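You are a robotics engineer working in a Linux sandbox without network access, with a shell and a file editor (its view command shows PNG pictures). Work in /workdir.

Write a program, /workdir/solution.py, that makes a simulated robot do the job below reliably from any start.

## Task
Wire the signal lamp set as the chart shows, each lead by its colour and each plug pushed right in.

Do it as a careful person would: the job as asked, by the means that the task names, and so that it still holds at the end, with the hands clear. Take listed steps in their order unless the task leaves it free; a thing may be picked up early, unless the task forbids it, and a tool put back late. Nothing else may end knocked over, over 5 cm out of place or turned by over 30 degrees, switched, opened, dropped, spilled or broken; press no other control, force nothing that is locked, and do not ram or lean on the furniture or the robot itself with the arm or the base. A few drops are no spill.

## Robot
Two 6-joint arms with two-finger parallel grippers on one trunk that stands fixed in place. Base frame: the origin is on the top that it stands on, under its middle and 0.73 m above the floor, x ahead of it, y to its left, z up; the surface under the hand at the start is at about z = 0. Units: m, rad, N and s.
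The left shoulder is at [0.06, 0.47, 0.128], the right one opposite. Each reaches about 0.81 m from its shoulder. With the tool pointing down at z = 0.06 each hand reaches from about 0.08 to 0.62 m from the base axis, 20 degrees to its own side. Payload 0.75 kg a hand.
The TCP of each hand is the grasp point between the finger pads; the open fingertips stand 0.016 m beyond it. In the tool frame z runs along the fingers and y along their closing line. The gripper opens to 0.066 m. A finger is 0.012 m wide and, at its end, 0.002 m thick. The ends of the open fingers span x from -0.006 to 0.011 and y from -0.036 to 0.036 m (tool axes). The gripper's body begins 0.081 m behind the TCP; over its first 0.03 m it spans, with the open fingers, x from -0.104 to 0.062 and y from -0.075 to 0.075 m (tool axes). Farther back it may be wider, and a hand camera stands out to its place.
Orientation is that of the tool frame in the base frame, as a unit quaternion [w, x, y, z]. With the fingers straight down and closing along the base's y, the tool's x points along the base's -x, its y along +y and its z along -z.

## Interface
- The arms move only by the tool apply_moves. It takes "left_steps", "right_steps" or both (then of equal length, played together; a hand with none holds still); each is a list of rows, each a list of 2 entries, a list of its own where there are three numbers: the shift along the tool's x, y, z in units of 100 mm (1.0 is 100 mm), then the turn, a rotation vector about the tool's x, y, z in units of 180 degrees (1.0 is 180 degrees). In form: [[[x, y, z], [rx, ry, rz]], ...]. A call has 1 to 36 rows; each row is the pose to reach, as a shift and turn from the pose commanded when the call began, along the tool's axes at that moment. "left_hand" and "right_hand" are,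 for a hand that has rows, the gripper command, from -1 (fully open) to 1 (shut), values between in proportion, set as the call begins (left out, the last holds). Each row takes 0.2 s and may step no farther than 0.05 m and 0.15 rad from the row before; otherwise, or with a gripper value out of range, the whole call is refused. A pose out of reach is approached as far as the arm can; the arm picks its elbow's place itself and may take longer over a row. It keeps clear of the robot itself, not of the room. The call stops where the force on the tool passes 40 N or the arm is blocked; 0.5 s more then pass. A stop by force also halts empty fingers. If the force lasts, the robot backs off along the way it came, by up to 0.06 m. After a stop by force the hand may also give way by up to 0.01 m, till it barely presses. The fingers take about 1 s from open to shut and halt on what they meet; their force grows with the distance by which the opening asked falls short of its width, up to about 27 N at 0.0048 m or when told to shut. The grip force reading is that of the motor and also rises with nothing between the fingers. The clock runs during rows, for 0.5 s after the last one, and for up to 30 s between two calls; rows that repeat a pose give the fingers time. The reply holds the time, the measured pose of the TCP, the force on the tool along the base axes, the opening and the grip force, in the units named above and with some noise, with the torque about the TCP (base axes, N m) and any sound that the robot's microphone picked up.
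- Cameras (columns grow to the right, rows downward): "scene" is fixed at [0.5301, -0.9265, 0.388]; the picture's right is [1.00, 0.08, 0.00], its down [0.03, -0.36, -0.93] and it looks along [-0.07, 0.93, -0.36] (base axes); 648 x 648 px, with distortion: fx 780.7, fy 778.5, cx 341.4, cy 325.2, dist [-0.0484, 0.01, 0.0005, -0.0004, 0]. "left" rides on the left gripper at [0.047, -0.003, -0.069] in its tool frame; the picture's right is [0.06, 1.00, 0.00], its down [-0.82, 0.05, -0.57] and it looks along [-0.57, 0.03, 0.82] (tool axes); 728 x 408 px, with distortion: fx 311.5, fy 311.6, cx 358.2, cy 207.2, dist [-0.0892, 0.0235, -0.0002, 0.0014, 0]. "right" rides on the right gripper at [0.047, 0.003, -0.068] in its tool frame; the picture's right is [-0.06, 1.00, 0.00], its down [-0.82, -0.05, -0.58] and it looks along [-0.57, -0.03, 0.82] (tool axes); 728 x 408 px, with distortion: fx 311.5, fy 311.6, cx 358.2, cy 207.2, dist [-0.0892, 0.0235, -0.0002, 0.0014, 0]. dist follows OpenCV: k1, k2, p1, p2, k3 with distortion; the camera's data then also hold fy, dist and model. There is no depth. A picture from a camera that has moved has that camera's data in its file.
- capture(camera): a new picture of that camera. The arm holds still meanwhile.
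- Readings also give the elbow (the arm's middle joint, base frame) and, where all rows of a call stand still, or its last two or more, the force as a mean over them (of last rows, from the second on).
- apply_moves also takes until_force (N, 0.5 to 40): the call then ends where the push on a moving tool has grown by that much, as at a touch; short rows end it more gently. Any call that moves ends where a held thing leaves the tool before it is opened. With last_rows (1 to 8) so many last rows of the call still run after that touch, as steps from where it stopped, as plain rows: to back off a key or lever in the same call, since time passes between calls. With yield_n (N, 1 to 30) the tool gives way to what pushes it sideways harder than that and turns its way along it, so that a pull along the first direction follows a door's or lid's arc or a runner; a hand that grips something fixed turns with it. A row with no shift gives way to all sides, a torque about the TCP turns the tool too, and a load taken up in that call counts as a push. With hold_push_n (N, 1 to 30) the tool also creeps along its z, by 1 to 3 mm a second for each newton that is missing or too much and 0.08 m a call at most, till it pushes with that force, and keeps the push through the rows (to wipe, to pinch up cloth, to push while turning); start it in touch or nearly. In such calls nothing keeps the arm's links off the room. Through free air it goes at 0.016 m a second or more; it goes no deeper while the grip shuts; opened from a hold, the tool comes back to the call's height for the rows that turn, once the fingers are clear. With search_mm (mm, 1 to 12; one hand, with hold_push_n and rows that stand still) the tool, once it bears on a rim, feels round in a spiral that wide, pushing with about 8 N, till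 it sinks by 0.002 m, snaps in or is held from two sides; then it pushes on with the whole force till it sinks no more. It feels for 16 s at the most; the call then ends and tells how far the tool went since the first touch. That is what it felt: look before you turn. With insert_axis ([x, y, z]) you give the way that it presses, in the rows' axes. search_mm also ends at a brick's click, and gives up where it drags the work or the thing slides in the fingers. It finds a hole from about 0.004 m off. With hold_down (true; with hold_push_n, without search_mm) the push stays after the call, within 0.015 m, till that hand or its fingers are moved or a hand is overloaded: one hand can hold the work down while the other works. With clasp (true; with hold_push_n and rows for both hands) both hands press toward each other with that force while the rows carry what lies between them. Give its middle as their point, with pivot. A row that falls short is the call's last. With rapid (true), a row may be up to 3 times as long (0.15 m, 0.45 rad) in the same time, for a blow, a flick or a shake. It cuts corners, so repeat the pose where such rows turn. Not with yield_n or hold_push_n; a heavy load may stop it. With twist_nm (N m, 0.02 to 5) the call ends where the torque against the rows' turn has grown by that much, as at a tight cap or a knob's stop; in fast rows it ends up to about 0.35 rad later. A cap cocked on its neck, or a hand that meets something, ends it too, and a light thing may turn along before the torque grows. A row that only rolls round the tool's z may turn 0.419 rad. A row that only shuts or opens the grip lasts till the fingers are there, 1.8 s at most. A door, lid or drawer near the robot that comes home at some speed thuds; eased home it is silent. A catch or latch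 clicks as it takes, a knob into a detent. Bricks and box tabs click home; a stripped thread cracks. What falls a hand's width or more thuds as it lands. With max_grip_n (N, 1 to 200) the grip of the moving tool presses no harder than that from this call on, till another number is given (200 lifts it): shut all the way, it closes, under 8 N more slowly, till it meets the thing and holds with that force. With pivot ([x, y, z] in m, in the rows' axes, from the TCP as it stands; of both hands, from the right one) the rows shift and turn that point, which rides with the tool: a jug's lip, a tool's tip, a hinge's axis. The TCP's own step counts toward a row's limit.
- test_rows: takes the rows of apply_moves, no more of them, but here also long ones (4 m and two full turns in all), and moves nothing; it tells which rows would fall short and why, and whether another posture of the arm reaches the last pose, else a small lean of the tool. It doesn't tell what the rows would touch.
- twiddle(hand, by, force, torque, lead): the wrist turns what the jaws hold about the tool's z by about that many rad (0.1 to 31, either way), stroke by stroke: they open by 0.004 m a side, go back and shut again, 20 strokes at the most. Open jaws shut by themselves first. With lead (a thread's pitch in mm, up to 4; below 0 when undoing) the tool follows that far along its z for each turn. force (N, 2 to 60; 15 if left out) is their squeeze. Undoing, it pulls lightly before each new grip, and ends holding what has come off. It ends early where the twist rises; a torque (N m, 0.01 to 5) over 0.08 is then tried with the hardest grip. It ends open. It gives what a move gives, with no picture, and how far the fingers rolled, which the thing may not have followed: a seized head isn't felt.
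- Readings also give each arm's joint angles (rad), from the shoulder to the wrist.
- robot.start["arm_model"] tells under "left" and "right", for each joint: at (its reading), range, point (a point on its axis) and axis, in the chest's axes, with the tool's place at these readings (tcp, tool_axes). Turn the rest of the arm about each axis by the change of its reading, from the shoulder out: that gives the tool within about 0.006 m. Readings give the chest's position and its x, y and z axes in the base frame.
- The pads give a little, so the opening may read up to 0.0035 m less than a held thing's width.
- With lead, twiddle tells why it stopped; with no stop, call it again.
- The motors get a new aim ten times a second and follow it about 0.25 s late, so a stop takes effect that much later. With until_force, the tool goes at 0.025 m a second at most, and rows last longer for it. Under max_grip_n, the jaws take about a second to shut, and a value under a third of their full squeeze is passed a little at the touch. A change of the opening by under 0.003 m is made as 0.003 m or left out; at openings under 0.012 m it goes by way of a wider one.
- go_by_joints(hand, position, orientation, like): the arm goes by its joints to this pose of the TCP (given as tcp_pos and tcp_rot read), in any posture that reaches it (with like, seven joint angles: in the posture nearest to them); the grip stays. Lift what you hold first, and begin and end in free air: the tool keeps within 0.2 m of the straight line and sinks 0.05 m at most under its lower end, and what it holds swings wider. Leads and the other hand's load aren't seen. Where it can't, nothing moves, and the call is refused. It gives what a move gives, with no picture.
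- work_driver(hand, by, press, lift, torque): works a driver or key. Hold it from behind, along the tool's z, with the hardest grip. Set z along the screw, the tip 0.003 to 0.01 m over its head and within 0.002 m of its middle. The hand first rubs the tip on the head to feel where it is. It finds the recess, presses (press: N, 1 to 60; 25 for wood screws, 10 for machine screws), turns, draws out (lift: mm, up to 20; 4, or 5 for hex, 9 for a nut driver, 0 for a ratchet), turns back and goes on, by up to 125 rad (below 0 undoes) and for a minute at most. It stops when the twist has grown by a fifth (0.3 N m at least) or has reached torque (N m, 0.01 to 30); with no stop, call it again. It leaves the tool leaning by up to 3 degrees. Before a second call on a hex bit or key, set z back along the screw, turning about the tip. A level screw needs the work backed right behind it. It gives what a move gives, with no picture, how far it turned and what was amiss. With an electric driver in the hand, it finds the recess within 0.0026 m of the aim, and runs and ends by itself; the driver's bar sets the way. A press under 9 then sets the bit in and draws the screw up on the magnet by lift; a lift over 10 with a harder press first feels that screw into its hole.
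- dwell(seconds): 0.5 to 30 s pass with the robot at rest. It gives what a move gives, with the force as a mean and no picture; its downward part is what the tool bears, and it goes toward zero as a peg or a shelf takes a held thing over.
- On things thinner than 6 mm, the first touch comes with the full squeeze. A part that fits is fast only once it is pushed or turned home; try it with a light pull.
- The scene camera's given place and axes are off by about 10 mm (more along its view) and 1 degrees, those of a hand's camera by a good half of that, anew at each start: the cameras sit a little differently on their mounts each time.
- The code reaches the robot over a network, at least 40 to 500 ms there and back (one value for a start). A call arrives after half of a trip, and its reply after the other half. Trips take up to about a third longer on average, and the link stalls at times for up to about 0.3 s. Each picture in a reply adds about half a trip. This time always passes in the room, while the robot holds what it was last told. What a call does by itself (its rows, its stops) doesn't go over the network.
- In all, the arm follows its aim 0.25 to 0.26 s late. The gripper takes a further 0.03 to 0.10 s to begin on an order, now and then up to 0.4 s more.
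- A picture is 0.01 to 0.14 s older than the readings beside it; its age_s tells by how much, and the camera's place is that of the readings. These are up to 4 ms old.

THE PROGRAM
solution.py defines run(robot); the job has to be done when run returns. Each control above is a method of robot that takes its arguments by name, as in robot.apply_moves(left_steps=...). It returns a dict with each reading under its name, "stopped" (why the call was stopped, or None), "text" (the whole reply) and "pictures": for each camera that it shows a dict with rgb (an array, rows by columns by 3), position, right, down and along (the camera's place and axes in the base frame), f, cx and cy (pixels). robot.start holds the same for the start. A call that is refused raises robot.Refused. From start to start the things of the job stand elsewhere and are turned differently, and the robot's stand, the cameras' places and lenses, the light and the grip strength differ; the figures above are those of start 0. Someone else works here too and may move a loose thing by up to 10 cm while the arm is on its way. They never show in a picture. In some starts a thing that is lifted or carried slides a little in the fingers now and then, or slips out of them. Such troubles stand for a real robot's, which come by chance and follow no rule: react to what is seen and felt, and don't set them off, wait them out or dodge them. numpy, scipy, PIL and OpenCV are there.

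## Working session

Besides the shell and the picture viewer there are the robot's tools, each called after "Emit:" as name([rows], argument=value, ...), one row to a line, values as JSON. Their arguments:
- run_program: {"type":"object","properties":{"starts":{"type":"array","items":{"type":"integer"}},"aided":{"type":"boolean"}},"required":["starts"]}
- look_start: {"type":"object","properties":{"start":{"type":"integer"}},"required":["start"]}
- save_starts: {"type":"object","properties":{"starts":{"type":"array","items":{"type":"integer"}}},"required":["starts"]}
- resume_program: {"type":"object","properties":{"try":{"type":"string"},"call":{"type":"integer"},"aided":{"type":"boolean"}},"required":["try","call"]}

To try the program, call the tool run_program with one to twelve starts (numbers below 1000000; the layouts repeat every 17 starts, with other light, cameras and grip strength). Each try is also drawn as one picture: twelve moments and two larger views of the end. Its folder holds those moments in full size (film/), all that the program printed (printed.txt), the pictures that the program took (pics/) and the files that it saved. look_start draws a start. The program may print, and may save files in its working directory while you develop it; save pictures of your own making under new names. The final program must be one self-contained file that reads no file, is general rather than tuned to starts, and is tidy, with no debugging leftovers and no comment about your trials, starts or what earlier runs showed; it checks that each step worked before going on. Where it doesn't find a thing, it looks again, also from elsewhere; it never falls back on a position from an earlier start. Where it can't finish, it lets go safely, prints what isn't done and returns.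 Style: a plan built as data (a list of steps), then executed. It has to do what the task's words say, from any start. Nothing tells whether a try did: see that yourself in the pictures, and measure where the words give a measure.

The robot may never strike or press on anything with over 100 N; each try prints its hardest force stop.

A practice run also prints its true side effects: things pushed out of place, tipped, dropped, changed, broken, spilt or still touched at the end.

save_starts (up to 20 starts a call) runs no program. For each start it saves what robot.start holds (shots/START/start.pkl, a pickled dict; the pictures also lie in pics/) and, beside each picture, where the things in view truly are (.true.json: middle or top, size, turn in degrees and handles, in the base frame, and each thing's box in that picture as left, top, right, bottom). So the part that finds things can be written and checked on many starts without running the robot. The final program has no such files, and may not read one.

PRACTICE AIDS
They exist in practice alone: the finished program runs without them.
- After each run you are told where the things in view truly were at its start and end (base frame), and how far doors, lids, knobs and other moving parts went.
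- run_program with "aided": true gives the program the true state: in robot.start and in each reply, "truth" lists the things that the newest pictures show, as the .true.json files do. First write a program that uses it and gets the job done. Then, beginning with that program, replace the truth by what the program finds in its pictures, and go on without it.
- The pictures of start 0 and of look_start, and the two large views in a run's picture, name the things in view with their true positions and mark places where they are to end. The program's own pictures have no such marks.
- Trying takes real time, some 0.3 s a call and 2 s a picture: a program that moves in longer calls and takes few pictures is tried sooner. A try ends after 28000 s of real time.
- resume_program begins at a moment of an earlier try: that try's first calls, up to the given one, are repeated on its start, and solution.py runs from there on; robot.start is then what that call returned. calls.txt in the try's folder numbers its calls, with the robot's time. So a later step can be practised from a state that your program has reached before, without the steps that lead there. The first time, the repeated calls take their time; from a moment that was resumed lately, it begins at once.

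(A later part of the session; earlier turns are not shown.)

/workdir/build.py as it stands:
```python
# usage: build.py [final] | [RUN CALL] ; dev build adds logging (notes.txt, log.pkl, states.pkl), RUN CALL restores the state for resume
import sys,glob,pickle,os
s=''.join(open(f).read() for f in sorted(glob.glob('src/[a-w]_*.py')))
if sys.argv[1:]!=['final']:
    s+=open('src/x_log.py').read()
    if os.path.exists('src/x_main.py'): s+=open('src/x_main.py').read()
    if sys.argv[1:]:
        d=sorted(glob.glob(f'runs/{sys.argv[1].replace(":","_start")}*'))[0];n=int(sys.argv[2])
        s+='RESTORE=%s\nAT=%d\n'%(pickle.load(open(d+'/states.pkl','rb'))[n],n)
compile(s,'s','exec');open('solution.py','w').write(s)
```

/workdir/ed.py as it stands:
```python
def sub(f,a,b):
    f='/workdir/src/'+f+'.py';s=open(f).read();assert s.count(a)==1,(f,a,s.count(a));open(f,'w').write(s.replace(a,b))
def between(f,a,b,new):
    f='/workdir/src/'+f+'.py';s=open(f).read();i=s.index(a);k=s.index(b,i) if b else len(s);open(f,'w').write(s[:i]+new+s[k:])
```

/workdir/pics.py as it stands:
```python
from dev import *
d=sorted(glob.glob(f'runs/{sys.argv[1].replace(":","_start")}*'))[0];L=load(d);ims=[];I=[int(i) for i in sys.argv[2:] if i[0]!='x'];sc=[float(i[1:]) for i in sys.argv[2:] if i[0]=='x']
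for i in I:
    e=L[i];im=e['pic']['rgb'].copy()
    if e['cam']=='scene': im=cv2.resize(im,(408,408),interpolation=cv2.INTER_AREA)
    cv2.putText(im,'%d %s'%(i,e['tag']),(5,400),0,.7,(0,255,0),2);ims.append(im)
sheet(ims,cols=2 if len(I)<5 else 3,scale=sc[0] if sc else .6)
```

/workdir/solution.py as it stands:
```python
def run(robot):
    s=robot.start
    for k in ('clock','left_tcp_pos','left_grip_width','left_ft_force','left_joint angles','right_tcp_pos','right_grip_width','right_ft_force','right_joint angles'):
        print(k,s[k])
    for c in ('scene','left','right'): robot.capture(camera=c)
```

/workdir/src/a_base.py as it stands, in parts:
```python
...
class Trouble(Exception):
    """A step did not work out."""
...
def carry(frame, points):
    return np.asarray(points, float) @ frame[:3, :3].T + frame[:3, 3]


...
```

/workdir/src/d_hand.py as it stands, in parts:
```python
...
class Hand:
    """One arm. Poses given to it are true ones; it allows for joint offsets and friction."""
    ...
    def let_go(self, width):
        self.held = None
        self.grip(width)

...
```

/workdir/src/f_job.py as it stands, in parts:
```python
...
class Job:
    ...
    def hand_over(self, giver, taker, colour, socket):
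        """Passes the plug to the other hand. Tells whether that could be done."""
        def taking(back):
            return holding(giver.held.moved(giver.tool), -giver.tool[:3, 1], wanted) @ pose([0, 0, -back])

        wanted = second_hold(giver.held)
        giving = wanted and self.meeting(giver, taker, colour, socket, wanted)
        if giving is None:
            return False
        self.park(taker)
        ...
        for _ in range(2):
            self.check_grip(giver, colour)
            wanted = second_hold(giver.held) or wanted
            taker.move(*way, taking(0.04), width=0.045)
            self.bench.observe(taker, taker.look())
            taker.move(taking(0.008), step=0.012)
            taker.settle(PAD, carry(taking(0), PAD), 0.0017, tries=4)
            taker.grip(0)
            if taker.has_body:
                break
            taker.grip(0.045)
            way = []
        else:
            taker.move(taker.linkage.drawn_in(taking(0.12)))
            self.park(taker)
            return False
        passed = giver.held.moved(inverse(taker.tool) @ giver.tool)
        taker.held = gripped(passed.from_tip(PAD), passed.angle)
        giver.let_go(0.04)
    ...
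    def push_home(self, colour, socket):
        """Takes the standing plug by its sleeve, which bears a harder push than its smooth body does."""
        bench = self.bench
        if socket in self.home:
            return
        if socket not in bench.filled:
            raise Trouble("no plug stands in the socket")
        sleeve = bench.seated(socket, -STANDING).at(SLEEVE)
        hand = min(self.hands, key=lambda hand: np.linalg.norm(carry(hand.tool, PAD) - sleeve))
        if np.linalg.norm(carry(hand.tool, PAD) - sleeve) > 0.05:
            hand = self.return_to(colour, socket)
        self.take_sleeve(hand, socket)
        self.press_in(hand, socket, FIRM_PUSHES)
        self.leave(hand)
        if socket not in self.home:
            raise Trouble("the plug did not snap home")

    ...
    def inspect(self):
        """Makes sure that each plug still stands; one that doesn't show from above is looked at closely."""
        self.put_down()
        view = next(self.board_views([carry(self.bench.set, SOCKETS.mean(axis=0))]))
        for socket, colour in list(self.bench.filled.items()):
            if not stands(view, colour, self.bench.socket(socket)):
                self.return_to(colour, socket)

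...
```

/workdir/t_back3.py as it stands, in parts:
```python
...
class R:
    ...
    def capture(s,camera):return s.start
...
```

```bash
cd /workdir && cp snap/final046.py solution.py && ls runs/050_start15425/pics runs/049_start15425/pics | grep png | tr '\n' ' ' && python - <<'E'
import cv2,glob,numpy as np
rows=[]
for r in ('050','049'):
    ims=[cv2.imread(sorted(glob.glob(f'runs/{r}_start15425/pics/*_{c}.png'))[-1]) for c in ('left','right')]
    rows.append(np.hstack(ims))
cv2.imwrite('v/a.png',np.vstack(rows))
E
```

```text
132_scene.png 133_right.png 134_left.png 131_scene.png 132_left.png 133_right.png 
```

View /workdir/v/a.png

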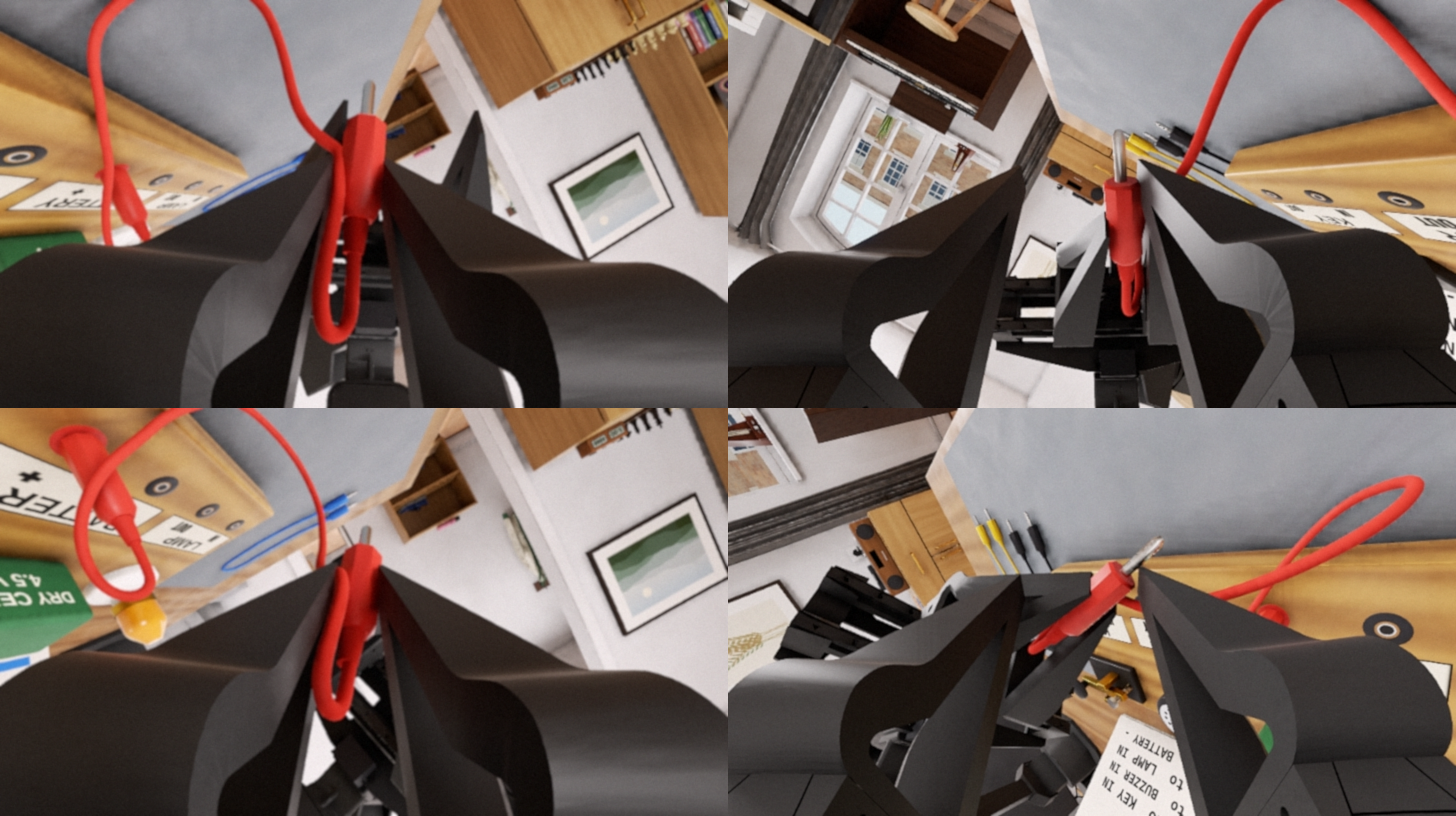

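```bash
cd /workdir; cat src/x_log.py | sed -n 1,108p; grep -h "hand_over" runs/048_start15425/notes.txt | head -14 | cut -c1-220
```

```text
def angle_between(a, b):
    return np.degrees(np.arccos(np.clip(unit(a) @ unit(b), -1, 1)))


def wrap(degrees):
    return (degrees + 180) % 360 - 180




import pickle, inspect, time, traceback
from copy import deepcopy
np.set_printoptions(precision=4,suppress=True,linewidth=200)
class Abort(BaseException):pass
TROUBLES=[];MOST=14;LOG=[];MOVES=[];STATES={};NOTES=[];J=[None];COL=[None]
def say(*a): NOTES.append(' '.join(str(x) for x in a))
class Spy:
    def __init__(s,r,n=0): s.r=r;s.start=r.start;s.Refused=r.Refused;s.n=n;s.clock=0
    def capture(s,camera):
        J[0] and keep(J[0]);r=s.r.capture(camera=camera);s.n+=1;d=dict(r['pictures'][camera]);d['rgb']=cv2.imencode('.jpg',d['rgb'],[cv2.IMWRITE_JPEG_QUALITY,97,cv2.IMWRITE_JPEG_SAMPLING_FACTOR,cv2.IMWRITE_JPEG_SAMPLING_FACTOR_444])[1]
        e=dict(cam=camera,pic=d,truth=r.get('truth'),tag=tag(),n=s.n)
        if J[0]:
            e.update(set=J[0].bench.set,filled=dict(J[0].bench.filled))
            for h in J[0].hands:
                if h.side==camera:e.update(read=h.read,tool=h.tool,width=h.width,mount=h.mount,given=h.given,held=h.held and (h.held.middle,h.held.axis))
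        LOG.append(e);say(s.n,'PIC',len(LOG)-1,camera,e['tag']);return r
    def apply_moves(s,**k):
        J[0] and keep(J[0]);r=s.r.apply_moves(**k);s.n+=1;h='left' if 'left_steps' in k else 'right';s.clock=r['clock']
        MOVES.append(dict(n=s.n,side=h,tag=tag(),args=k,reply={a:b for a,b in r.items() if a.startswith(h) or a=='clock'}))
        ex=[l[:150] for l in r['text'].split('\n') if not l.startswith(('left_','right_','chest','clock','left joints','right joints','stops so far'))]
        say(s.n,h[0],tag(),len(k[h+'_steps']),r[h+'_tcp_pos'],'F',r[h+'_ft_force'],'w',r[h+'_grip_width'],round(r[h+'_gripper_force']),*ex);return r
def tag():
    f=inspect.currentframe().f_back.f_back;o=[]
    while f and f.f_code.co_name not in('main','run'):o.append(f.f_code.co_name);f=f.f_back
    return '/'.join(n for n in o[::-1] if n not in('play','follow','capture','look','w','move','execute','attempt','<genexpr>','trace','apply_moves'))
def spy(cls,name,after):
    f=getattr(cls,name) if cls else globals()[name]
    def w(*a,**k):
        r=f(*a,**k);after(r,*a,**k);return r
    setattr(cls,name,w) if cls else globals().__setitem__(name,w)
TS=[None]
def truth_of(col,p):
    for e in LOG:
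        for x in e['truth'] or []:
            if x['name']=='signal lamp set':TS[0]=pose([*x['centre'][:2],0],turn([0,0,np.radians(x['yaw']-90)]))
    T=[x for x in LOG[-1]['truth'] or [] if x['name']==col+' plug']
    if not T or TS[0] is None:return 'tilt %.0f'%angle_between(p.axis,-UP)
    p=p.moved(TS[0]@inverse(J[0].bench.set))
    x=min(T,key=lambda x:np.linalg.norm(x['centre']-p.at(.0285)))
    return 'err %s tilt %.0f/%s z%s'%(((p.at(.0285)-x['centre'])*1e3).round(1),angle_between(p.axis,-UP),x['tilt'],x['centre'][2])
_tr=Hand.trace
def trace(h,pt,pl,**k):
    q=h.linkage.joints(h.read);l=h.lead[:3]/FRICTION[:3];want=(pl[-1]-carry(h.tool,pt))@np.linalg.inv(h.linkage.levers(q,pt)[:3]);_tr(h,pt,pl,**k)
    say('   off',((carry(h.tool,pt)-pl[-1])*1e3).round(1))
Hand.trace=trace
spy(Hand,'shove',lambda r,h,pt,pl,f:say('   %dN'%f,((carry(h.tool,pt)-pl)*1e3).round(1)))
spy(Job,'choose_plug',lambda r,j,*a:say('   pick',r[0].side,r[2],'q',np.degrees(r[0].linkage.joints(r[3])).round(),'lean %.0f'%np.degrees(np.arcsin(r[3][2,1]))))
def hs(p): return '%.1f@%.0f d%.1f s%.2f'%(p.from_tip(PAD)*1e3,p.angle,(p.middle-PAD)@np.cross([0,1,0],p.axis)*1e3,p.score)
spy(None,'find_held',lambda r,v,c,e:say('   held',hs(e),'->',hs(r)))
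spy(Job,'check_grip',lambda r,j,h,c,*a,**k:h.held and say('   grip',r,truth_of(c,h.held.moved(h.tool)),'tip',(carry(inverse(j.bench.set)@h.tool,h.held.at(0))*1e3).round(1)))
spy(Job,'loose_plugs',lambda r,j,v,c,*a,**k:[say('   ',c,(1e3*carry(inverse(j.bench.set),p.middle)).round().astype(int),'h%.0f s%.2f'%(heading_of(p.axis),p.score)) for p in r if c==COL[0]])
spy(Job,'enter',lambda r,*a:say('   entered',r))
spy(Job,'hover',lambda r,j,h,c,*a:say('   corded',r,truth_of(c,h.held.moved(h.tool))))
_learn=Bench.learn
def learn(b,h,v,s):
    d=0 if b.set is None else ((s.pivot-carry(b.set@inverse(s.frame),s.pivot))*1e3).round(1)
    _learn(b,h,v,s);say('   face %d/%d'%(s.hits,s.misses),d,'set',b.state[:2],round(np.degrees(b.state[2]),1),np.degrees(h.offsets).round(1))
Bench.learn=learn
def keep(job):
    STATES[job.robot.n]=deepcopy(dict(job={k:v for k,v in vars(job).items() if k not in('robot','hands','bench')},bench={k:v for k,v in vars(job.bench).items() if k!='hands'},hands=[{k:v for k,v in vars(h).items() if k not in('robot','linkage','model','text')} for h in job.hands]))
def plain(x):
    if isinstance(x,Plug):return 'Plug(%s,%s,%r)'%(x.middle.tolist(),x.axis.tolist(),float(x.score))
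    if isinstance(x,np.ndarray):return 'np.array(%s)'%x.tolist()
    if isinstance(x,np.generic):return repr(x.item())
    if isinstance(x,dict):return '{'+','.join(plain(k)+':'+plain(v) for k,v in x.items())+'}'
    if isinstance(x,(list,tuple)):return '['+','.join(map(plain,x))+']'
    return repr(x)
def step(name):
    f=getattr(Job,name)
    def w(j,*a):
        COL[0]=a and a[0];keep(j);say('==',j.robot.n,name,*a)
        try: return f(j,*a)
        except Trouble as t:
            say('!!',t);print(j.robot.n,end=' ');TROUBLES.append(t)
            if len(TROUBLES)>=MOST:raise Abort(str(t))
            raise
        except Exception as t:
            say('!! BUG',t);print(traceback.format_exc()[-700:]);TROUBLES.append(t)
            if len(TROUBLES)>=MOST:raise Abort(str(t))
            raise
    setattr(Job,name,w)
for n in('find_set','read_chart','pick','make_upright','plug_in','push_home','inspect','recover'):step(n)
_init=Job.__init__
def init(j,r):
    _init(j,r);J[0]=j
    if RESTORE:
        vars(j).update(RESTORE['job']);vars(j.bench).update(RESTORE['bench'])
        for h,d in zip(j.hands,RESTORE['hands']):vars(h).update(d)
Job.__init__=init
RESTORE=None;AT=0;main=run
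def run(robot):
    try: main(Spy(robot,AT))
    except (Exception,Abort): print(traceback.format_exc()[-600 if len(TROUBLES)<MOST else -90:])
    finally:
        pickle.dump(LOG,open('log.pkl','wb'));pickle.dump(MOVES,open('moves.pkl','wb'));open('notes.txt','w').write('\n'.join(NOTES)+'\n');pickle.dump({k:plain(v) for k,v in STATES.items()},open('states.pkl','wb'))
        print('home',J[0].home,'filled',len(J[0].bench.filled),'pics',len(LOG))
107 r work_through/make_upright/hand_over/bring 21 [0.6033, -0.0252, 0.1071] F [-8.4, -5.2, 2.0] w 0.011 32
108 PIC 27 right work_through/make_upright/hand_over/check_grip
109 l work_through/make_upright/hand_over 29 [0.5783, 0.0328, 0.127] F [-7.0, 4.8, 0.6] w 0.0449 0
110 PIC 28 left work_through/make_upright/hand_over
111 l work_through/make_upright/hand_over 5 [0.5876, 0.0067, 0.1232] F [-8.4, 6.5, 0.3] w 0.0449 0
112 l work_through/make_upright/hand_over/settle/shift 7 [0.5908, 0.0002, 0.12] F [-3.9, 3.5, 0.3] w 0.0449 0
113 l work_through/make_upright/hand_over/grip 1 [0.5907, -0.0006, 0.1198] F [-7.7, 5.6, -0.8] w 0.011 33
114 r work_through/make_upright/hand_over/let_go/grip 1 [0.6038, -0.025, 0.1083] F [-3.8, -1.8, -0.1] w 0.0397 0
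115 r work_through/make_upright/hand_over/back_away 28 [0.5875, -0.3411, 0.1776] F [4.0, 0.1, -0.3] w 0.0397 0
116 r work_through/make_upright/hand_over/back_away/park/travel 30 [0.4014, -0.4246, 0.2183] F [3.9, 0.4, 1.3] w 0.0397 0
117 PIC 29 left work_through/make_upright/hand_over/check_grip
152 l work_through/make_upright/hand_over/bring 32 [0.5762, -0.0842, 0.1078] F [-3.7, 3.5, 2.0] w 0.011 33
153 PIC 38 left work_through/make_upright/hand_over/check_grip
154 r work_through/make_upright/hand_over 30 [0.5681, -0.1339, 0.1514] F [-8.6, -3.2, -1.2] w 0.0447 0
```

```bash
cd /workdir && python - <<'E'
import re,glob,collections
C={'take':collections.Counter(),'pick':collections.Counter()};sh=[]
import numpy as np
for f in sorted(glob.glob('runs/0[2-4]*/notes.txt')):
    if int(f[5:8])<26: continue
    last={}
    for l in open(f):
        m=re.match(r'(\d+) ([lr]) (\S+) \d+ \[(.*?)\].* w (\S+)',l)
        if not m: continue
        w=round(float(m[5])*1e3,1);p=np.array(eval(m[4]))
        if m[3].endswith('hand_over/grip') and w<30:
            C['take'][w]+=1
            if w>11.8 or w<10: print(f[5:-10],m[1],'take',w)
        if m[3].endswith('pick/grip') and w<22:C['pick'][w]+=1
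        if m[3].endswith('hand_over/let_go/grip'): sh.append(np.linalg.norm(p-last[m[2]])*1e3)
        last[m[2]]=p
for k in C: print(k,sorted(C[k].items()))
print(len(sh),np.sort(sh)[-12:].round(1))
E
cat > solution.py <<'E'
def run(robot):
    s=robot.start
    for k in ('clock','left_tcp_pos','left_grip_width','right_tcp_pos','right_grip_width'):
        print(k,s[k])
    for c in ('left','right'): robot.capture(camera=c)
E
```

```text
028_start101 188 take 0.0
028_start101 198 take 0.0
033_start31 242 take 0.0
033_start31 252 take 5.3
take [(0.0, 3), (5.3, 1), (10.6, 3), (10.7, 12), (10.8, 67), (10.9, 112), (11.0, 47), (11.1, 12), (11.2, 6), (11.3, 8), (11.4, 3), (11.5, 5), (11.6, 2)]
pick [(0.0, 4), (1.8, 1), (9.7, 1), (10.6, 3), (10.7, 19), (10.8, 108), (10.9, 241), (11.0, 74), (11.1, 28), (11.2, 8), (11.3, 16), (11.4, 7), (11.5, 7), (11.6, 8), (11.7, 1), (12.3, 1), (12.5, 1), (12.6, 1)]
277 [ 3.5  3.5  3.7  3.7  3.7  3.8  3.9  4.5  5.2  6.7  9.8 10.1]
```

Emit:
resume_program(try="047_start15425", call=103)

```text
start 15425: the program ran to its end; ended at 225 s after 2 calls; force stops 0; side effects: sg red lead a is still touched; sg red lead is still touched; picture: runs/051_start15425/film.png
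truly, at the start (base frame, m): red lead middle [0.419, -0.321, 0.012]; red plug middle [0.532, -0.357, 0.015], turned 86.0 degrees; red plug middle [0.536, -0.301, 0.015], turned 86.0 degrees; yellow lead middle [0.483, 0.316, 0.012]; yellow plug middle [0.596, 0.28, 0.015], turned 86.0 degrees; yellow plug middle [0.6, 0.336, 0.015], turned 86.0 degrees; blue lead middle [0.436, -0.432, 0.012]; blue plug middle [0.549, -0.468, 0.015], turned 86.0 degrees; blue plug middle [0.553, -0.412, 0.015], turned 86.0 degrees; black lead middle [0.451, 0.208, 0.012]; black plug middle [0.563, 0.172, 0.015], turned 86.0 degrees; black plug middle [0.567, 0.228, 0.015], turned 86.0 degrees; wiring chart middle [0.176, -0.018, 0.133], turned 90.0 degrees; signal lamp set middle [0.429, -0.056, 0.049], turned 86.0 degrees; signal project board middle [0.514, -0.062, 0.005], turned 86.0 degrees
truly, at the end (base frame, m): red lead middle [0.543, -0.032, 0.069]; red plug middle [0.598, -0.011, 0.106], turned -138.0 degrees; red plug middle [0.477, -0.084, 0.049], turned -13.0 degrees; yellow lead middle [0.483, 0.316, 0.012]; yellow plug middle [0.596, 0.28, 0.015], turned 86.0 degrees; yellow plug middle [0.6, 0.336, 0.015], turned 86.0 degrees; blue lead middle [0.436, -0.432, 0.012]; blue plug middle [0.549, -0.468, 0.015], turned 86.0 degrees; blue plug middle [0.553, -0.412, 0.015], turned 86.0 degrees; black lead middle [0.451, 0.208, 0.012]; black plug middle [0.563, 0.172, 0.015], turned 86.0 degrees; black plug middle [0.567, 0.228, 0.015], turned 86.0 degrees; signal project board middle [0.514, -0.062, 0.005], turned 86.0 degrees; signal lamp set middle [0.429, -0.056, 0.049], turned 86.0 degrees; wiring chart middle [0.176, -0.018, 0.133], turned 90.0 degrees
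clock 225.0
left_tcp_pos [0.5902, -0.0017, 0.1184]
left_grip_width 0.0133
right_tcp_pos [0.6047, -0.0239, 0.1082]
right_grip_width 0.0107
```

```bash
cd /workdir && python - <<'E'
import sys;sys.path.insert(0,'/workdir')
from ed import sub
sub('f_job','''            if taker.has_body:
                break
''','''            if taker.has_body and taker.width < giver.width + 0.0012:
                break
''')
sub('f_job','''        """Passes the plug to the other hand. Tells whether that could be done."""''','''        """Passes the plug to the other hand, which must shut on it and nothing else. Tells whether it did."""''')
sub('f_job','''        if np.linalg.norm(carry(hand.tool, PAD) - sleeve) > 0.05:
''','''        if bench.shifted or np.linalg.norm(carry(hand.tool, PAD) - sleeve) > 0.05:
''')
E
python - <<'E'
import re,glob,collections
C=collections.Counter()
for f in sorted(glob.glob('/workdir/runs/0[2-4]*/notes.txt')):
    if int(f[14:17])<26: continue
    W={}
    for l in open(f):
        m=re.match(r'(\d+) ([lr]) (\S+) \d+ \[(.*?)\].* w (\S+)',l)
        if not m: continue
        w=round(float(m[5])*1e3,1);W[m[2]]=w
        if m[3].endswith('hand_over/grip') and 9<w<30: C[round(w-W['l' if m[2]=='r' else 'r'],1)]+=1
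print(sorted(C.items()))
E
diff -r src snap/src046 -x __pycache__
python build.py && cat >> solution.py <<'E'

MOST=24
_ts=Job.take_sleeve;FORCED=set()
def take_sleeve(j,h,s):
    _ts(j,h,s)
    if s not in FORCED and len(FORCED)<3:
        FORCED.add(s);h.let_go(.02);raise Trouble('forced miss')
Job.take_sleeve=take_sleeve
_hb=Hand.has_body.fget;REJ=[0]
def has_body(h):
    if inspect.currentframe().f_back.f_code.co_name=='hand_over':
        REJ[0]+=1
        if REJ[0] in (1,2,4):return False
    return _hb(h)
Hand.has_body=property(has_body)
LIGHT_PUSHES=LIGHT_PUSHES[:2]
E
```

```text
[(-0.4, 3), (-0.3, 6), (-0.2, 8), (-0.1, 7), (0.0, 226), (0.1, 7), (0.2, 8), (0.3, 6), (0.4, 5), (0.6, 1)]
diff -r -x __pycache__ src/f_job.py snap/src046/f_job.py
458c458
<         """Passes the plug to the other hand, which must shut on it and nothing else. Tells whether it did."""
---
>         """Passes the plug to the other hand. Tells whether that could be done."""
477c477
<             if taker.has_body and taker.width < giver.width + 0.0012:
---
>             if taker.has_body:
641c641
<         if bench.shifted or np.linalg.norm(carry(hand.tool, PAD) - sleeve) > 0.05:
---
>         if np.linalg.norm(carry(hand.tool, PAD) - sleeve) > 0.05:
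```

Emit:
run_program(starts=[15425,969024,3,12], aided=true)

```text
start 15425: the program ran to its end; ended at 1195 s after 600 calls; force stops 0; side effects: none; picture: runs/052_start15425/film.png
truly, at the start (base frame, m): red lead middle [0.419, -0.321, 0.012]; red plug middle [0.532, -0.357, 0.015], turned 86.0 degrees; red plug middle [0.536, -0.301, 0.015], turned 86.0 degrees; yellow lead middle [0.483, 0.316, 0.012]; yellow plug middle [0.596, 0.28, 0.015], turned 86.0 degrees; yellow plug middle [0.6, 0.336, 0.015], turned 86.0 degrees; blue lead middle [0.436, -0.432, 0.012]; blue plug middle [0.549, -0.468, 0.015], turned 86.0 degrees; blue plug middle [0.553, -0.412, 0.015], turned 86.0 degrees; black lead middle [0.451, 0.208, 0.012]; black plug middle [0.563, 0.172, 0.015], turned 86.0 degrees; black plug middle [0.567, 0.228, 0.015], turned 86.0 degrees; wiring chart middle [0.176, -0.018, 0.133], turned 90.0 degrees; signal lamp set middle [0.429, -0.056, 0.049], turned 86.0 degrees; signal project board middle [0.514, -0.062, 0.005], turned 86.0 degrees
truly, at the end (base frame, m): red lead middle [0.475, -0.025, 0.064]; red plug middle [0.487, 0.063, 0.049], turned -148.0 degrees; red plug middle [0.477, -0.084, 0.049], turned -5.0 degrees; yellow lead middle [0.503, 0.021, 0.062]; yellow plug middle [0.48, -0.034, 0.049], turned -123.0 degrees; yellow plug middle [0.49, 0.111, 0.049], turned -84.0 degrees; blue lead middle [0.485, -0.097, 0.07]; blue plug middle [0.483, 0.014, 0.049], turned -112.0 degrees; blue plug middle [0.467, -0.23, 0.049], turned -35.0 degrees; black lead middle [0.465, -0.101, 0.08]; black plug middle [0.473, -0.132, 0.049], turned 164.0 degrees; black plug middle [0.47, -0.182, 0.049], turned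 110.0 degrees; signal lamp set middle [0.429, -0.056, 0.049], turned 86.0 degrees; signal project board middle [0.513, -0.062, 0.005], turned 86.0 degrees
80 Trying to push the red plug in BATTERY + right in: forced miss
229 Trying to push the red plug in KEY IN right in: forced miss
307 Trying to push the black plug in BATTERY - right in: forced miss
All plugs are in and have snapped home.
home {0, 1, 2, 3, 4, 5, 6, 7} filled 8 pics 136

start 969024: the program ran to its end; ended at 1795 s after 1003 calls; force stops 1, the hardest at 82 N; side effects: none; picture: runs/052_start969024/film.png
truly, at the start (base frame, m): red lead middle [0.477, -0.214, 0.012]; red plug middle [0.595, -0.222, 0.015], turned 100.0 degrees; red plug middle [0.585, -0.167, 0.015], turned 100.0 degrees; yellow lead middle [0.388, 0.42, 0.012]; yellow plug middle [0.506, 0.412, 0.015], turned 100.0 degrees; yellow plug middle [0.497, 0.467, 0.015], turned 100.0 degrees; blue lead middle [0.52, -0.318, 0.012]; blue plug middle [0.638, -0.327, 0.015], turned 100.0 degrees; blue plug middle [0.628, -0.272, 0.015], turned 100.0 degrees; black lead middle [0.382, 0.307, 0.012]; black plug middle [0.5, 0.299, 0.015], turned 100.0 degrees; black plug middle [0.491, 0.354, 0.015], turned 100.0 degrees; wiring chart middle [0.164, 0.09, 0.133], turned 102.0 degrees; signal lamp set middle [0.423, 0.046, 0.049], turned 100.0 degrees; signal project board middle [0.507, 0.06, 0.005], turned 100.0 degrees
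truly, at the end (base frame, m): red lead middle [0.489, 0.117, 0.064]; red plug middle [0.451, 0.176, 0.049], turned 126.0 degrees; red plug middle [0.476, 0.03, 0.049], turned -2.0 degrees; yellow lead middle [0.487, 0.167, 0.05]; yellow plug middle [0.467, 0.08, 0.049], turned -122.0 degrees; yellow plug middle [0.442, 0.224, 0.049], turned -27.0 degrees; blue lead middle [0.484, 0.019, 0.079]; blue plug middle [0.459, 0.127, 0.049], turned -48.0 degrees; blue plug middle [0.501, -0.114, 0.049], turned -27.0 degrees; black lead middle [0.432, -0.055, 0.12]; black plug middle [0.484, -0.017, 0.049], turned 171.0 degrees; black plug middle [0.493, -0.066, 0.049], turned 84.0 degrees; signal lamp set middle [0.422, 0.046, 0.049], turned 100.0 degrees; signal project board middle [0.506, 0.06, 0.005], turned 100.0 degrees; wiring chart middle [0.164, 0.09, 0.133], turned 102.0 degrees
78 Trying to push the red plug in BATTERY + right in: forced miss
174 Trying to push the red plug in KEY IN right in: forced miss
191 Trying to push the red plug in KEY IN right in: the fingers missed the standing plug
208 Trying to push the red plug in KEY IN right in: the fingers missed the standing plug
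263 Trying to push the black plug in BATTERY - right in: forced miss
432 Trying to push the yellow plug in KEY OUT right in: the plug slipped from the fingers
457 Trying to push the yellow plug in KEY OUT right in: the plug did not snap home
481 Trying to push the yellow plug in KEY OUT right in: the plug did not snap home
599 Trying to push the blue plug in BUZZER OUT right in: the plug did not snap home
621 Trying to push the red plug in KEY IN right in: the left hand was stopped: stopped in row 1 (left hand): the force on the tool passed its limit at 82 N (the readings are from after the stop); the commanded pose is now the measured one
626 Trying to push the red plug in KEY IN right in: the red plug does not stand in KEY IN
628 Trying to push the red plug in KEY IN right in: no plug stands in the socket
652 Trying to push the yellow plug in KEY OUT right in: the plug did not snap home
676 Trying to push the yellow plug in KEY OUT right in: the plug did not snap home
701 Trying to push the yellow plug in KEY OUT right in: the plug did not snap home
874 Trying to push the yellow plug in KEY OUT right in: the plug did not snap home
898 Trying to push the yellow plug in KEY OUT right in: the plug did not snap home
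922 Trying to push the yellow plug in KEY OUT right in: the plug did not snap home
948 Trying to push the yellow plug in KEY OUT right in: the plug did not snap home
973 Trying to push the yellow plug in KEY OUT right in: the plug did not snap home
997 Trying to push the yellow plug in KEY OUT right in: the plug did not snap home
NOT DONE: push the yellow plug in KEY OUT right in
NOT DONE: the set is not fully wired
home {0, 1, 2, 3, 4, 5, 6} filled 8 pics 170

start 3: the program ran to its end; ended at 983 s after 510 calls; force stops 0; side effects: none; picture: runs/052_start3/film.png
truly, at the start (base frame, m): red lead middle [0.482, -0.221, 0.012]; red plug middle [0.6, -0.233, 0.015], turned 98.0 degrees; red plug middle [0.592, -0.177, 0.015], turned 98.0 degrees; yellow lead middle [0.411, 0.415, 0.012]; yellow plug middle [0.529, 0.404, 0.015], turned 98.0 degrees; yellow plug middle [0.521, 0.459, 0.015], turned 98.0 degrees; blue lead middle [0.522, -0.327, 0.012]; blue plug middle [0.64, -0.338, 0.015], turned 98.0 degrees; blue plug middle [0.632, -0.283, 0.015], turned 98.0 degrees; black lead middle [0.402, 0.303, 0.012]; black plug middle [0.52, 0.291, 0.015], turned 98.0 degrees; black plug middle [0.512, 0.346, 0.015], turned 98.0 degrees; wiring chart middle [0.17, 0.117, 0.133], turned 91.0 degrees; signal lamp set middle [0.436, 0.04, 0.049], turned 98.0 degrees; signal project board middle [0.52, 0.052, 0.005], turned 98.0 degrees
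truly, at the end (base frame, m): red lead middle [0.488, 0.072, 0.063]; red plug middle [0.468, 0.169, 0.049], turned 15.0 degrees; red plug middle [0.489, 0.022, 0.049], turned -12.0 degrees; yellow lead middle [0.508, 0.134, 0.06]; yellow plug middle [0.482, 0.072, 0.049], turned -131.0 degrees; yellow plug middle [0.461, 0.216, 0.049], turned -4.0 degrees; blue lead middle [0.51, -0.003, 0.06]; blue plug middle [0.475, 0.119, 0.049], turned -55.0 degrees; blue plug middle [0.51, -0.122, 0.049], turned -21.0 degrees; black lead middle [0.482, 0.004, 0.084]; black plug middle [0.496, -0.025, 0.049], turned 169.0 degrees; black plug middle [0.503, -0.075, 0.049], turned 167.0 degrees; wiring chart middle [0.17, 0.117, 0.133], turned 91.0 degrees; signal lamp set middle [0.436, 0.04, 0.049], turned 98.0 degrees; signal project board middle [0.52, 0.052, 0.005], turned 98.0 degrees
73 Trying to push the red plug in BATTERY + right in: forced miss
172 Trying to push the red plug in KEY IN right in: forced miss
240 Trying to push the black plug in BATTERY - right in: forced miss
All plugs are in and have snapped home.
home {0, 1, 2, 3, 4, 5, 6, 7} filled 8 pics 113

start 12: the program ran to its end; ended at 1144 s after 564 calls; force stops 0; side effects: none; picture: runs/052_start12/film.png
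truly, at the start (base frame, m): red lead middle [0.389, -0.29, 0.012]; red plug middle [0.499, -0.334, 0.015], turned 82.0 degrees; red plug middle [0.506, -0.279, 0.015], turned 82.0 degrees; yellow lead middle [0.497, 0.341, 0.012]; yellow plug middle [0.607, 0.297, 0.015], turned 82.0 degrees; yellow plug middle [0.615, 0.352, 0.015], turned 82.0 degrees; blue lead middle [0.398, -0.403, 0.012]; blue plug middle [0.508, -0.447, 0.015], turned 82.0 degrees; blue plug middle [0.516, -0.391, 0.015], turned 82.0 degrees; black lead middle [0.457, 0.235, 0.012]; black plug middle [0.567, 0.191, 0.015], turned 82.0 degrees; black plug middle [0.575, 0.247, 0.015], turned 82.0 degrees; wiring chart middle [0.188, 0.08, 0.133], turned 79.0 degrees; signal lamp set middle [0.417, -0.027, 0.049], turned 82.0 degrees; signal project board middle [0.501, -0.039, 0.005], turned 82.0 degrees
truly, at the end (base frame, m): red lead middle [0.448, 0.048, 0.074]; red plug middle [0.484, 0.088, 0.049], turned -99.0 degrees; red plug middle [0.463, -0.059, 0.049], turned -26.0 degrees; yellow lead middle [0.457, 0.083, 0.081]; yellow plug middle [0.469, -0.009, 0.051], turned 109.0 degrees; yellow plug middle [0.49, 0.135, 0.049], turned -85.0 degrees; blue lead middle [0.47, -0.072, 0.07]; blue plug middle [0.477, 0.038, 0.049], turned -123.0 degrees; blue plug middle [0.443, -0.203, 0.049], turned -38.0 degrees; black lead middle [0.458, -0.069, 0.077]; black plug middle [0.456, -0.106, 0.049], turned 142.0 degrees; black plug middle [0.449, -0.156, 0.049], turned 102.0 degrees; wiring chart middle [0.188, 0.08, 0.133], turned 79.0 degrees; signal lamp set middle [0.417, -0.027, 0.049], turned 82.0 degrees; signal project board middle [0.501, -0.039, 0.005], turned 82.0 degrees
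75 Trying to push the red plug in BATTERY + right in: forced miss
170 Trying to push the red plug in KEY IN right in: forced miss
237 Trying to push the black plug in BATTERY - right in: forced miss
376 Trying to push the yellow plug in BUZZER IN right in: the plug did not snap home
All plugs are in and have snapped home.
home {0, 1, 2, 3, 4, 5, 6, 7} filled 8 pics 133
```

```bash
cd /workdir && cp snap/final046.py solution.py; cat notes.py; python notes.py 052:969024 160 209 | cut -c1-210
```

```text
# notes.py RUN [from to] : compact view of a run's notes
import sys,glob,re
d=sorted(glob.glob(f'runs/{sys.argv[1].replace(":","_start")}*'))[0];a,b=(map(int,sys.argv[2:4]) if sys.argv[3:] else (0,9999));n=0;o=''
for l in open(d+'/notes.txt'):
    l=l.rstrip();m=re.match(r'(== )?(\d+) ',l)
    if m:n=int(m[2])
    if not a<=n<=b:continue
    l=re.sub(r'\[\s+','[',l);l=re.sub(r'\s+\]',']',l);l=re.sub(r',? +',' ',l);l=re.sub(r'(\w+/)+(\w+/\w+)',r'\2',l)
    if re.match(r'\d+ [lr] ',l):
        if re.search(r'travel',l) and len(l.split())<=13:continue
        l=re.sub(r'-?0\.\d{3,4}\b',lambda m:'%.0f'%(1e3*float(m[0])),l)
    l=re.sub(r' w 11 3[012]\b','',l);l=re.sub(r'F \[(\S+) (\S+) (\S+)\]',lambda m:'F%.0f,%.0f,%.0f'%tuple(map(float,m.groups())),l);l=re.sub(r'(left|right) \S*check_grip','',l)
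    if l.startswith(' face'):l=l.split(' set ')[0]
    if l.startswith(' held'):l=' held'+l.split('->')[1]
    o+=(' |' if l[0]==' ' else '\n')+l[:170]
print(o)

160 l settle/shift 7 [453 180 90] F-4,2,0 w 11 34 | off [0.1 0.4 -0.6]
161 l enter/shove 3 [452 181 88] F-4,2,1 w 11 33 | 2N [-1.2 1.7 -0.4]
162 l enter/shove 3 [453 180 87] F-3,2,0 w 11 33 | 2N [-0.6 0.6 -1.9]
163 l enter/shove 3 [453 179 84] F-3,2,2 w 11 33 | 4N [-0.7 0.5 -4.3]
164 PIC 43 left plug_in/enter | held 39.2@30 d4.8 s0.88 | face 45/2 [-0.4 -0.3 0.3] | entered True
165 l press_in/shove 3 [453 179 84] F5,-4,5 w 11 33 | 7N [0.5 -0.3 35.9]
166 l press_in/shove 3 [453 180 84] F3,-4,7 w 11 33 | 9N [0.2 0.4 35.3]
167 l press_in/let_up 2 [453 180 84] F0,-1,1 w 11 33
168 l let_go/grip 1 [452 180 84] F-0,-0,-1 w 20 0
== 168 push_home red 6
169 l take_sleeve/shift 7 [452 181 92] F3,-1,-2 w 20 0 | off [-0.6 -0.3 0.2]
170 l take_sleeve/grip 1 [452 182 94] F5,-2,-1 w 11 33
171 l take_sleeve/grip 1 [452 182 93] F4,-1,-3 w 20 0
172 l take_sleeve/shift 7 [452 182 99] F4,-1,-1 w 20 0 | off [-0. -0.1 1.4]
173 l take_sleeve/grip 1 [452 181 100] F6,-2,-0 w 5 33
174 l let_go/grip 1 [452 181 100] F1,-1,-0 w 20 0
!! forced miss
== 174 recover
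175 l work_through/recover 4 [451 182 129] F1,0,-3 w 20 0
176 r work_through/recover 3 [412 -422 222] F4,0,1 w 40 0
== 176 push_home red 6
177 l return_to/travel 16 [440 188 121] F1,-1,2 w 32 0
178 PIC 44 left push_home/return_to | face 98/0 [0.9 -0.9 -0.2]
179 l push_home/return_to 6 [446 184 96] F-4,3,0 w 20 0
180 l take_sleeve/shift 7 [450 181 92] F-4,3,0 w 20 0 | off [0.2 1.5 0.1]
181 l take_sleeve/grip 1 [449 180 92] F-3,3,0 w 0.0 26
182 l take_sleeve/grip 1 [450 180 92] F-4,3,0 w 20 0
183 l take_sleeve/shift 7 [448 178 86] F-2,2,1 w 20 0 | off [-1.3 -0.8 -1.4]
184 l take_sleeve/grip 1 [448 179 86] F-2,2,0 w 0.0 26
185 l take_sleeve/grip 1 [448 179 86] F-2,1,0 w 20 0
186 l take_sleeve/shift 7 [451 179 84] F-3,2,-1 w 20 0 | off [1.5 -0.3 1.7]
187 l take_sleeve/grip 1 [451 179 84] F-3,2,1 w 0.0 25
188 l take_sleeve/grip 1 [451 179 84] F-4,2,1 w 20 0
189 l take_sleeve/shift 7 [450 178 79] F1,-0,1 w 20 0 | off [0.2 -1.1 -0.7]
190 l take_sleeve/grip 1 [449 179 79] F-1,2,1 w 0.0 26
191 l take_sleeve/grip 1 [449 179 78] F-2,0,1 w 20 0
!! the fingers missed the standing plug
== 191 recover
192 l work_through/recover 5 [446 180 133] F0,-0,-3 w 20 0
193 r work_through/recover 3 [412 -422 222] F5,1,2 w 40 0
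== 193 push_home red 6
194 l return_to/travel 8 [442 188 118] F1,-1,2 w 32 0
195 PIC 45 left push_home/return_to | face 95/0 [-0. 0.3 -0.2]
196 l push_home/return_to 5 [446 183 96] F-4,2,-0 w 20 0
197 l take_sleeve/shift 7 [449 180 92] F-4,3,-0 w 20 0 | off [-0.4 0.8 0.4]
198 l take_sleeve/grip 1 [449 180 91] F-4,3,0 w 0.0 26
199 l take_sleeve/grip 1 [450 181 92] F1,-0,1 w 20 0
200 l take_sleeve/shift 7 [450 179 87] F-4,3,0 w 20 0 | off [0.8 -0.2 -0.1]
201 l take_sleeve/grip 1 [450 179 88] F-2,1,1 w 0.0 25
202 l take_sleeve/grip 1 [450 178 88] F-1,1,0 w 20 0
203 l take_sleeve/shift 7 [449 180 84] F0,-2,3 w 20 0 | off [-0.8 0.3 0.6]
204 l take_sleeve/grip 1 [448 0.18 83] F-1,-0,1 w 0.0 26
205 l take_sleeve/grip 1 [448 180 82] F-1,1,2 w 20 0
206 l take_sleeve/shift 7 [450 180 78] F-4,2,0 w 20 0 | off [0.1 0.1 -0.9]
207 l take_sleeve/grip 1 [450 180 78] F-3,2,1 w 0.0 26
208 l take_sleeve/grip 1 [450 179 78] F1,-0,-0 w 20 0
!! the fingers missed the standing plug
== 208 recover
209 l work_through/recover 5 [448 0.18 132] F-0,-0,-2 w 20 0
```

```bash
cd /workdir && python notes.py 052:969024 415 446 | cut -c1-230; echo ......; python notes.py 052:969024 611 628 | cut -c1-260
```

```text
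415 l enter/shove 3 [444 226 87] F-2,2,1 w 11 33 | 2N [-0.2 1. 1.]
416 l enter/shove 3 [445 225 83] F-3,2,1 w 11 34 | 4N [-0.1 0.4 -3.5]
417 PIC 93 left plug_in/enter | held 36.6@22 d2.0 s0.90 | face 41/0 [-0.2 0.4 -0.] | entered True
418 l press_in/shove 3 [444 225 82] F2,-2,3 w 11 33 | 7N [0.7 -0.9 33.]
419 l press_in/shove 3 [444 226 81] F1,-2,4 w 11 33 | 9N [0.7 -0.6 32.4]
420 l press_in/let_up 2 [444 226 81] F-1,2,-1 w 11 33
421 l let_go/grip 1 [445 225 82] F-2,1,-1 w 20 0
== 421 push_home yellow 7
422 l take_sleeve/shift 7 [444 226 96] F6,-2,-0 w 20 0 | off [1.4 -1.5 3.7]
423 l settle/shift 7 [442 227 89] F-1,0,3 w 20 0 | off [-1.5 0.5 -2.9]
424 l take_sleeve/grip 1 [442 227 89] F0,-1,1 w 11 33
425 l take_sleeve/grip 1 [442 228 89] F-0,-0,1 w 20 0
426 l take_sleeve/shift 7 [444 227 95] F-0,-1,-3 w 20 0 | off [0.7 0.3 1.3]
427 l take_sleeve/grip 1 [444 227 96] F-1,0,0 w 5 33
428 l press_in/shove 3 [444 228 95] F-3,2,16 w 5 33 | 13N [-0.4 1.2 46.3]
429 l press_in/shove 3 [444 228 95] F-7,6,21 w 5 32 | 17N [0. 1.4 46.2]
430 l press_in/shove 3 [444 228 95] F-5,2,22 w 5 33 | 20N [0.3 1.4 45.9]
431 l press_in/shove 3 [445 228 95] F-4,3,27 w 5 33 | 23N [0.4 1.6 45.8]
432 l press_in/shove 3 [442 235 82] F-1,0,3 w 0.0 26 heard: snap stopped in row 3 (left hand): the held thing left the tool; the commanded pose is now the measured one
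!! the plug slipped from the fingers
== 432 recover
433 l recover/grip 1 [441 236 82] F-2,1,-1 w 24 0
434 l work_through/recover 4 [439 238 131] F1,-1,-2 w 24 0
435 r work_through/recover 3 [411 -423 219] F-0,-0,-0 w 20 0
== 435 push_home yellow 7
436 l return_to/travel 13 [433 235 118] F1,-1,2 w 32 0
437 PIC 94 left push_home/return_to | face 74/0 [0.7 -1. 0.3]
438 l push_home/return_to 5 [437 231 97] F-4,3,1 w 20 0
439 l take_sleeve/shift 7 [441 226 91] F-3,4,1 w 20 0 | off [0.2 -0.4 -0.4]
440 l take_sleeve/grip 1 [442 226 91] F-4,2,0 w 4 33
441 l press_in/shove 3 [442 226 91] F-2,0,12 w 4 33 | 13N [0. 0.5 43.1]
442 l press_in/shove 3 [442 226 91] F-2,3,18 w 4 33 | 17N [-0.1 0.7 43.]
443 l press_in/shove 3 [442 226 91] F-1,1,20 w 4 33 | 20N [-0.1 0.7 42.8]
444 l press_in/shove 3 [442 226 91] F-1,2,24 w 4 33 | 23N [0.1 0.7 42.8]
445 l press_in/shove 3 [442 226 91] F4,-2,26 w 4 33 | 24N [0.8 0.2 42.7]
446 l press_in/shove 3 [442 226 91] F-4,2,25 w 4 33 | 25N [-0.7 1.2 42.5]
......

611 l let_go/grip 1 [457 130 85] F-2,3,0 w 20 0
612 l push_home/leave 5 [432 149 139] F6,-3,-0 w 20 0
613 l park/travel 16 [416 415 220] F-1,-0,-2 w 20 0
== 613 inspect
614 l board_views/travel 18 [438 87 220] F-7,6,-4 w 66 0
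615 PIC 119 left inspect/board_views | face 79/4 [0.2 0.2 -2.4]
== 615 pick red 3
== 615 make_upright red 3
== 615 plug_in red 3
== 615 push_home red 3
== 615 pick red 6
== 615 make_upright red 6
== 615 plug_in red 6
== 615 push_home red 6
616 l return_to/travel 16 [435 182 118] F0,-0,1 w 32 0
617 PIC 120 left push_home/return_to | face 71/0 [-0.9 -0.2 1.5]
618 l push_home/return_to 5 [443 177 97] F-5,3,-1 w 20 0
619 l take_sleeve/shift 7 [446 174 96] F-3,1,4 w 20 0 | off [0.9 -2.7 5.9]
620 l settle/shift 7 [447 174 96] F0,-3,12 w 20 1 | off [1.9 -2.9 5.5]
621 l take_sleeve/grip 1 [451 182 94] F0,0,-3 w 13 0 stopped in row 1 (left hand): the force on the tool passed its limit at 82 N (the readings are from after the stop); 
!! the left hand was stopped: stopped in row 1 (left hand): the force on the tool passed its limit at 82 N (the readings are from after the stop); the commanded pose is n
== 621 recover
622 l recover/grip 1 [452 182 95] F-1,0,-4 w 24 0
623 l work_through/recover 4 [452 180 138] F0,-1,-3 w 24 0
624 r work_through/recover 3 [414 -420 220] F0,-0,0 w 40 0
== 624 push_home red 6
625 l return_to/travel 8 [431 175 117] F0,-0,2 w 32 0
626 PIC 121 left push_home/return_to
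!! the red plug does not stand in KEY IN
== 626 recover
627 l work_through/recover 3 [430 177 130] F1,-1,-2 w 32 0
628 r work_through/recover 3 [414 -420 220] F1,-0,0 w 40 0
== 628 push_home red 6
!! no plug stands in the socket
== 628 recover
```

```bash
cd /workdir && python pics.py 052:969024 43 44 45 119 120 121 x0.7
```

```text
(no output)
```

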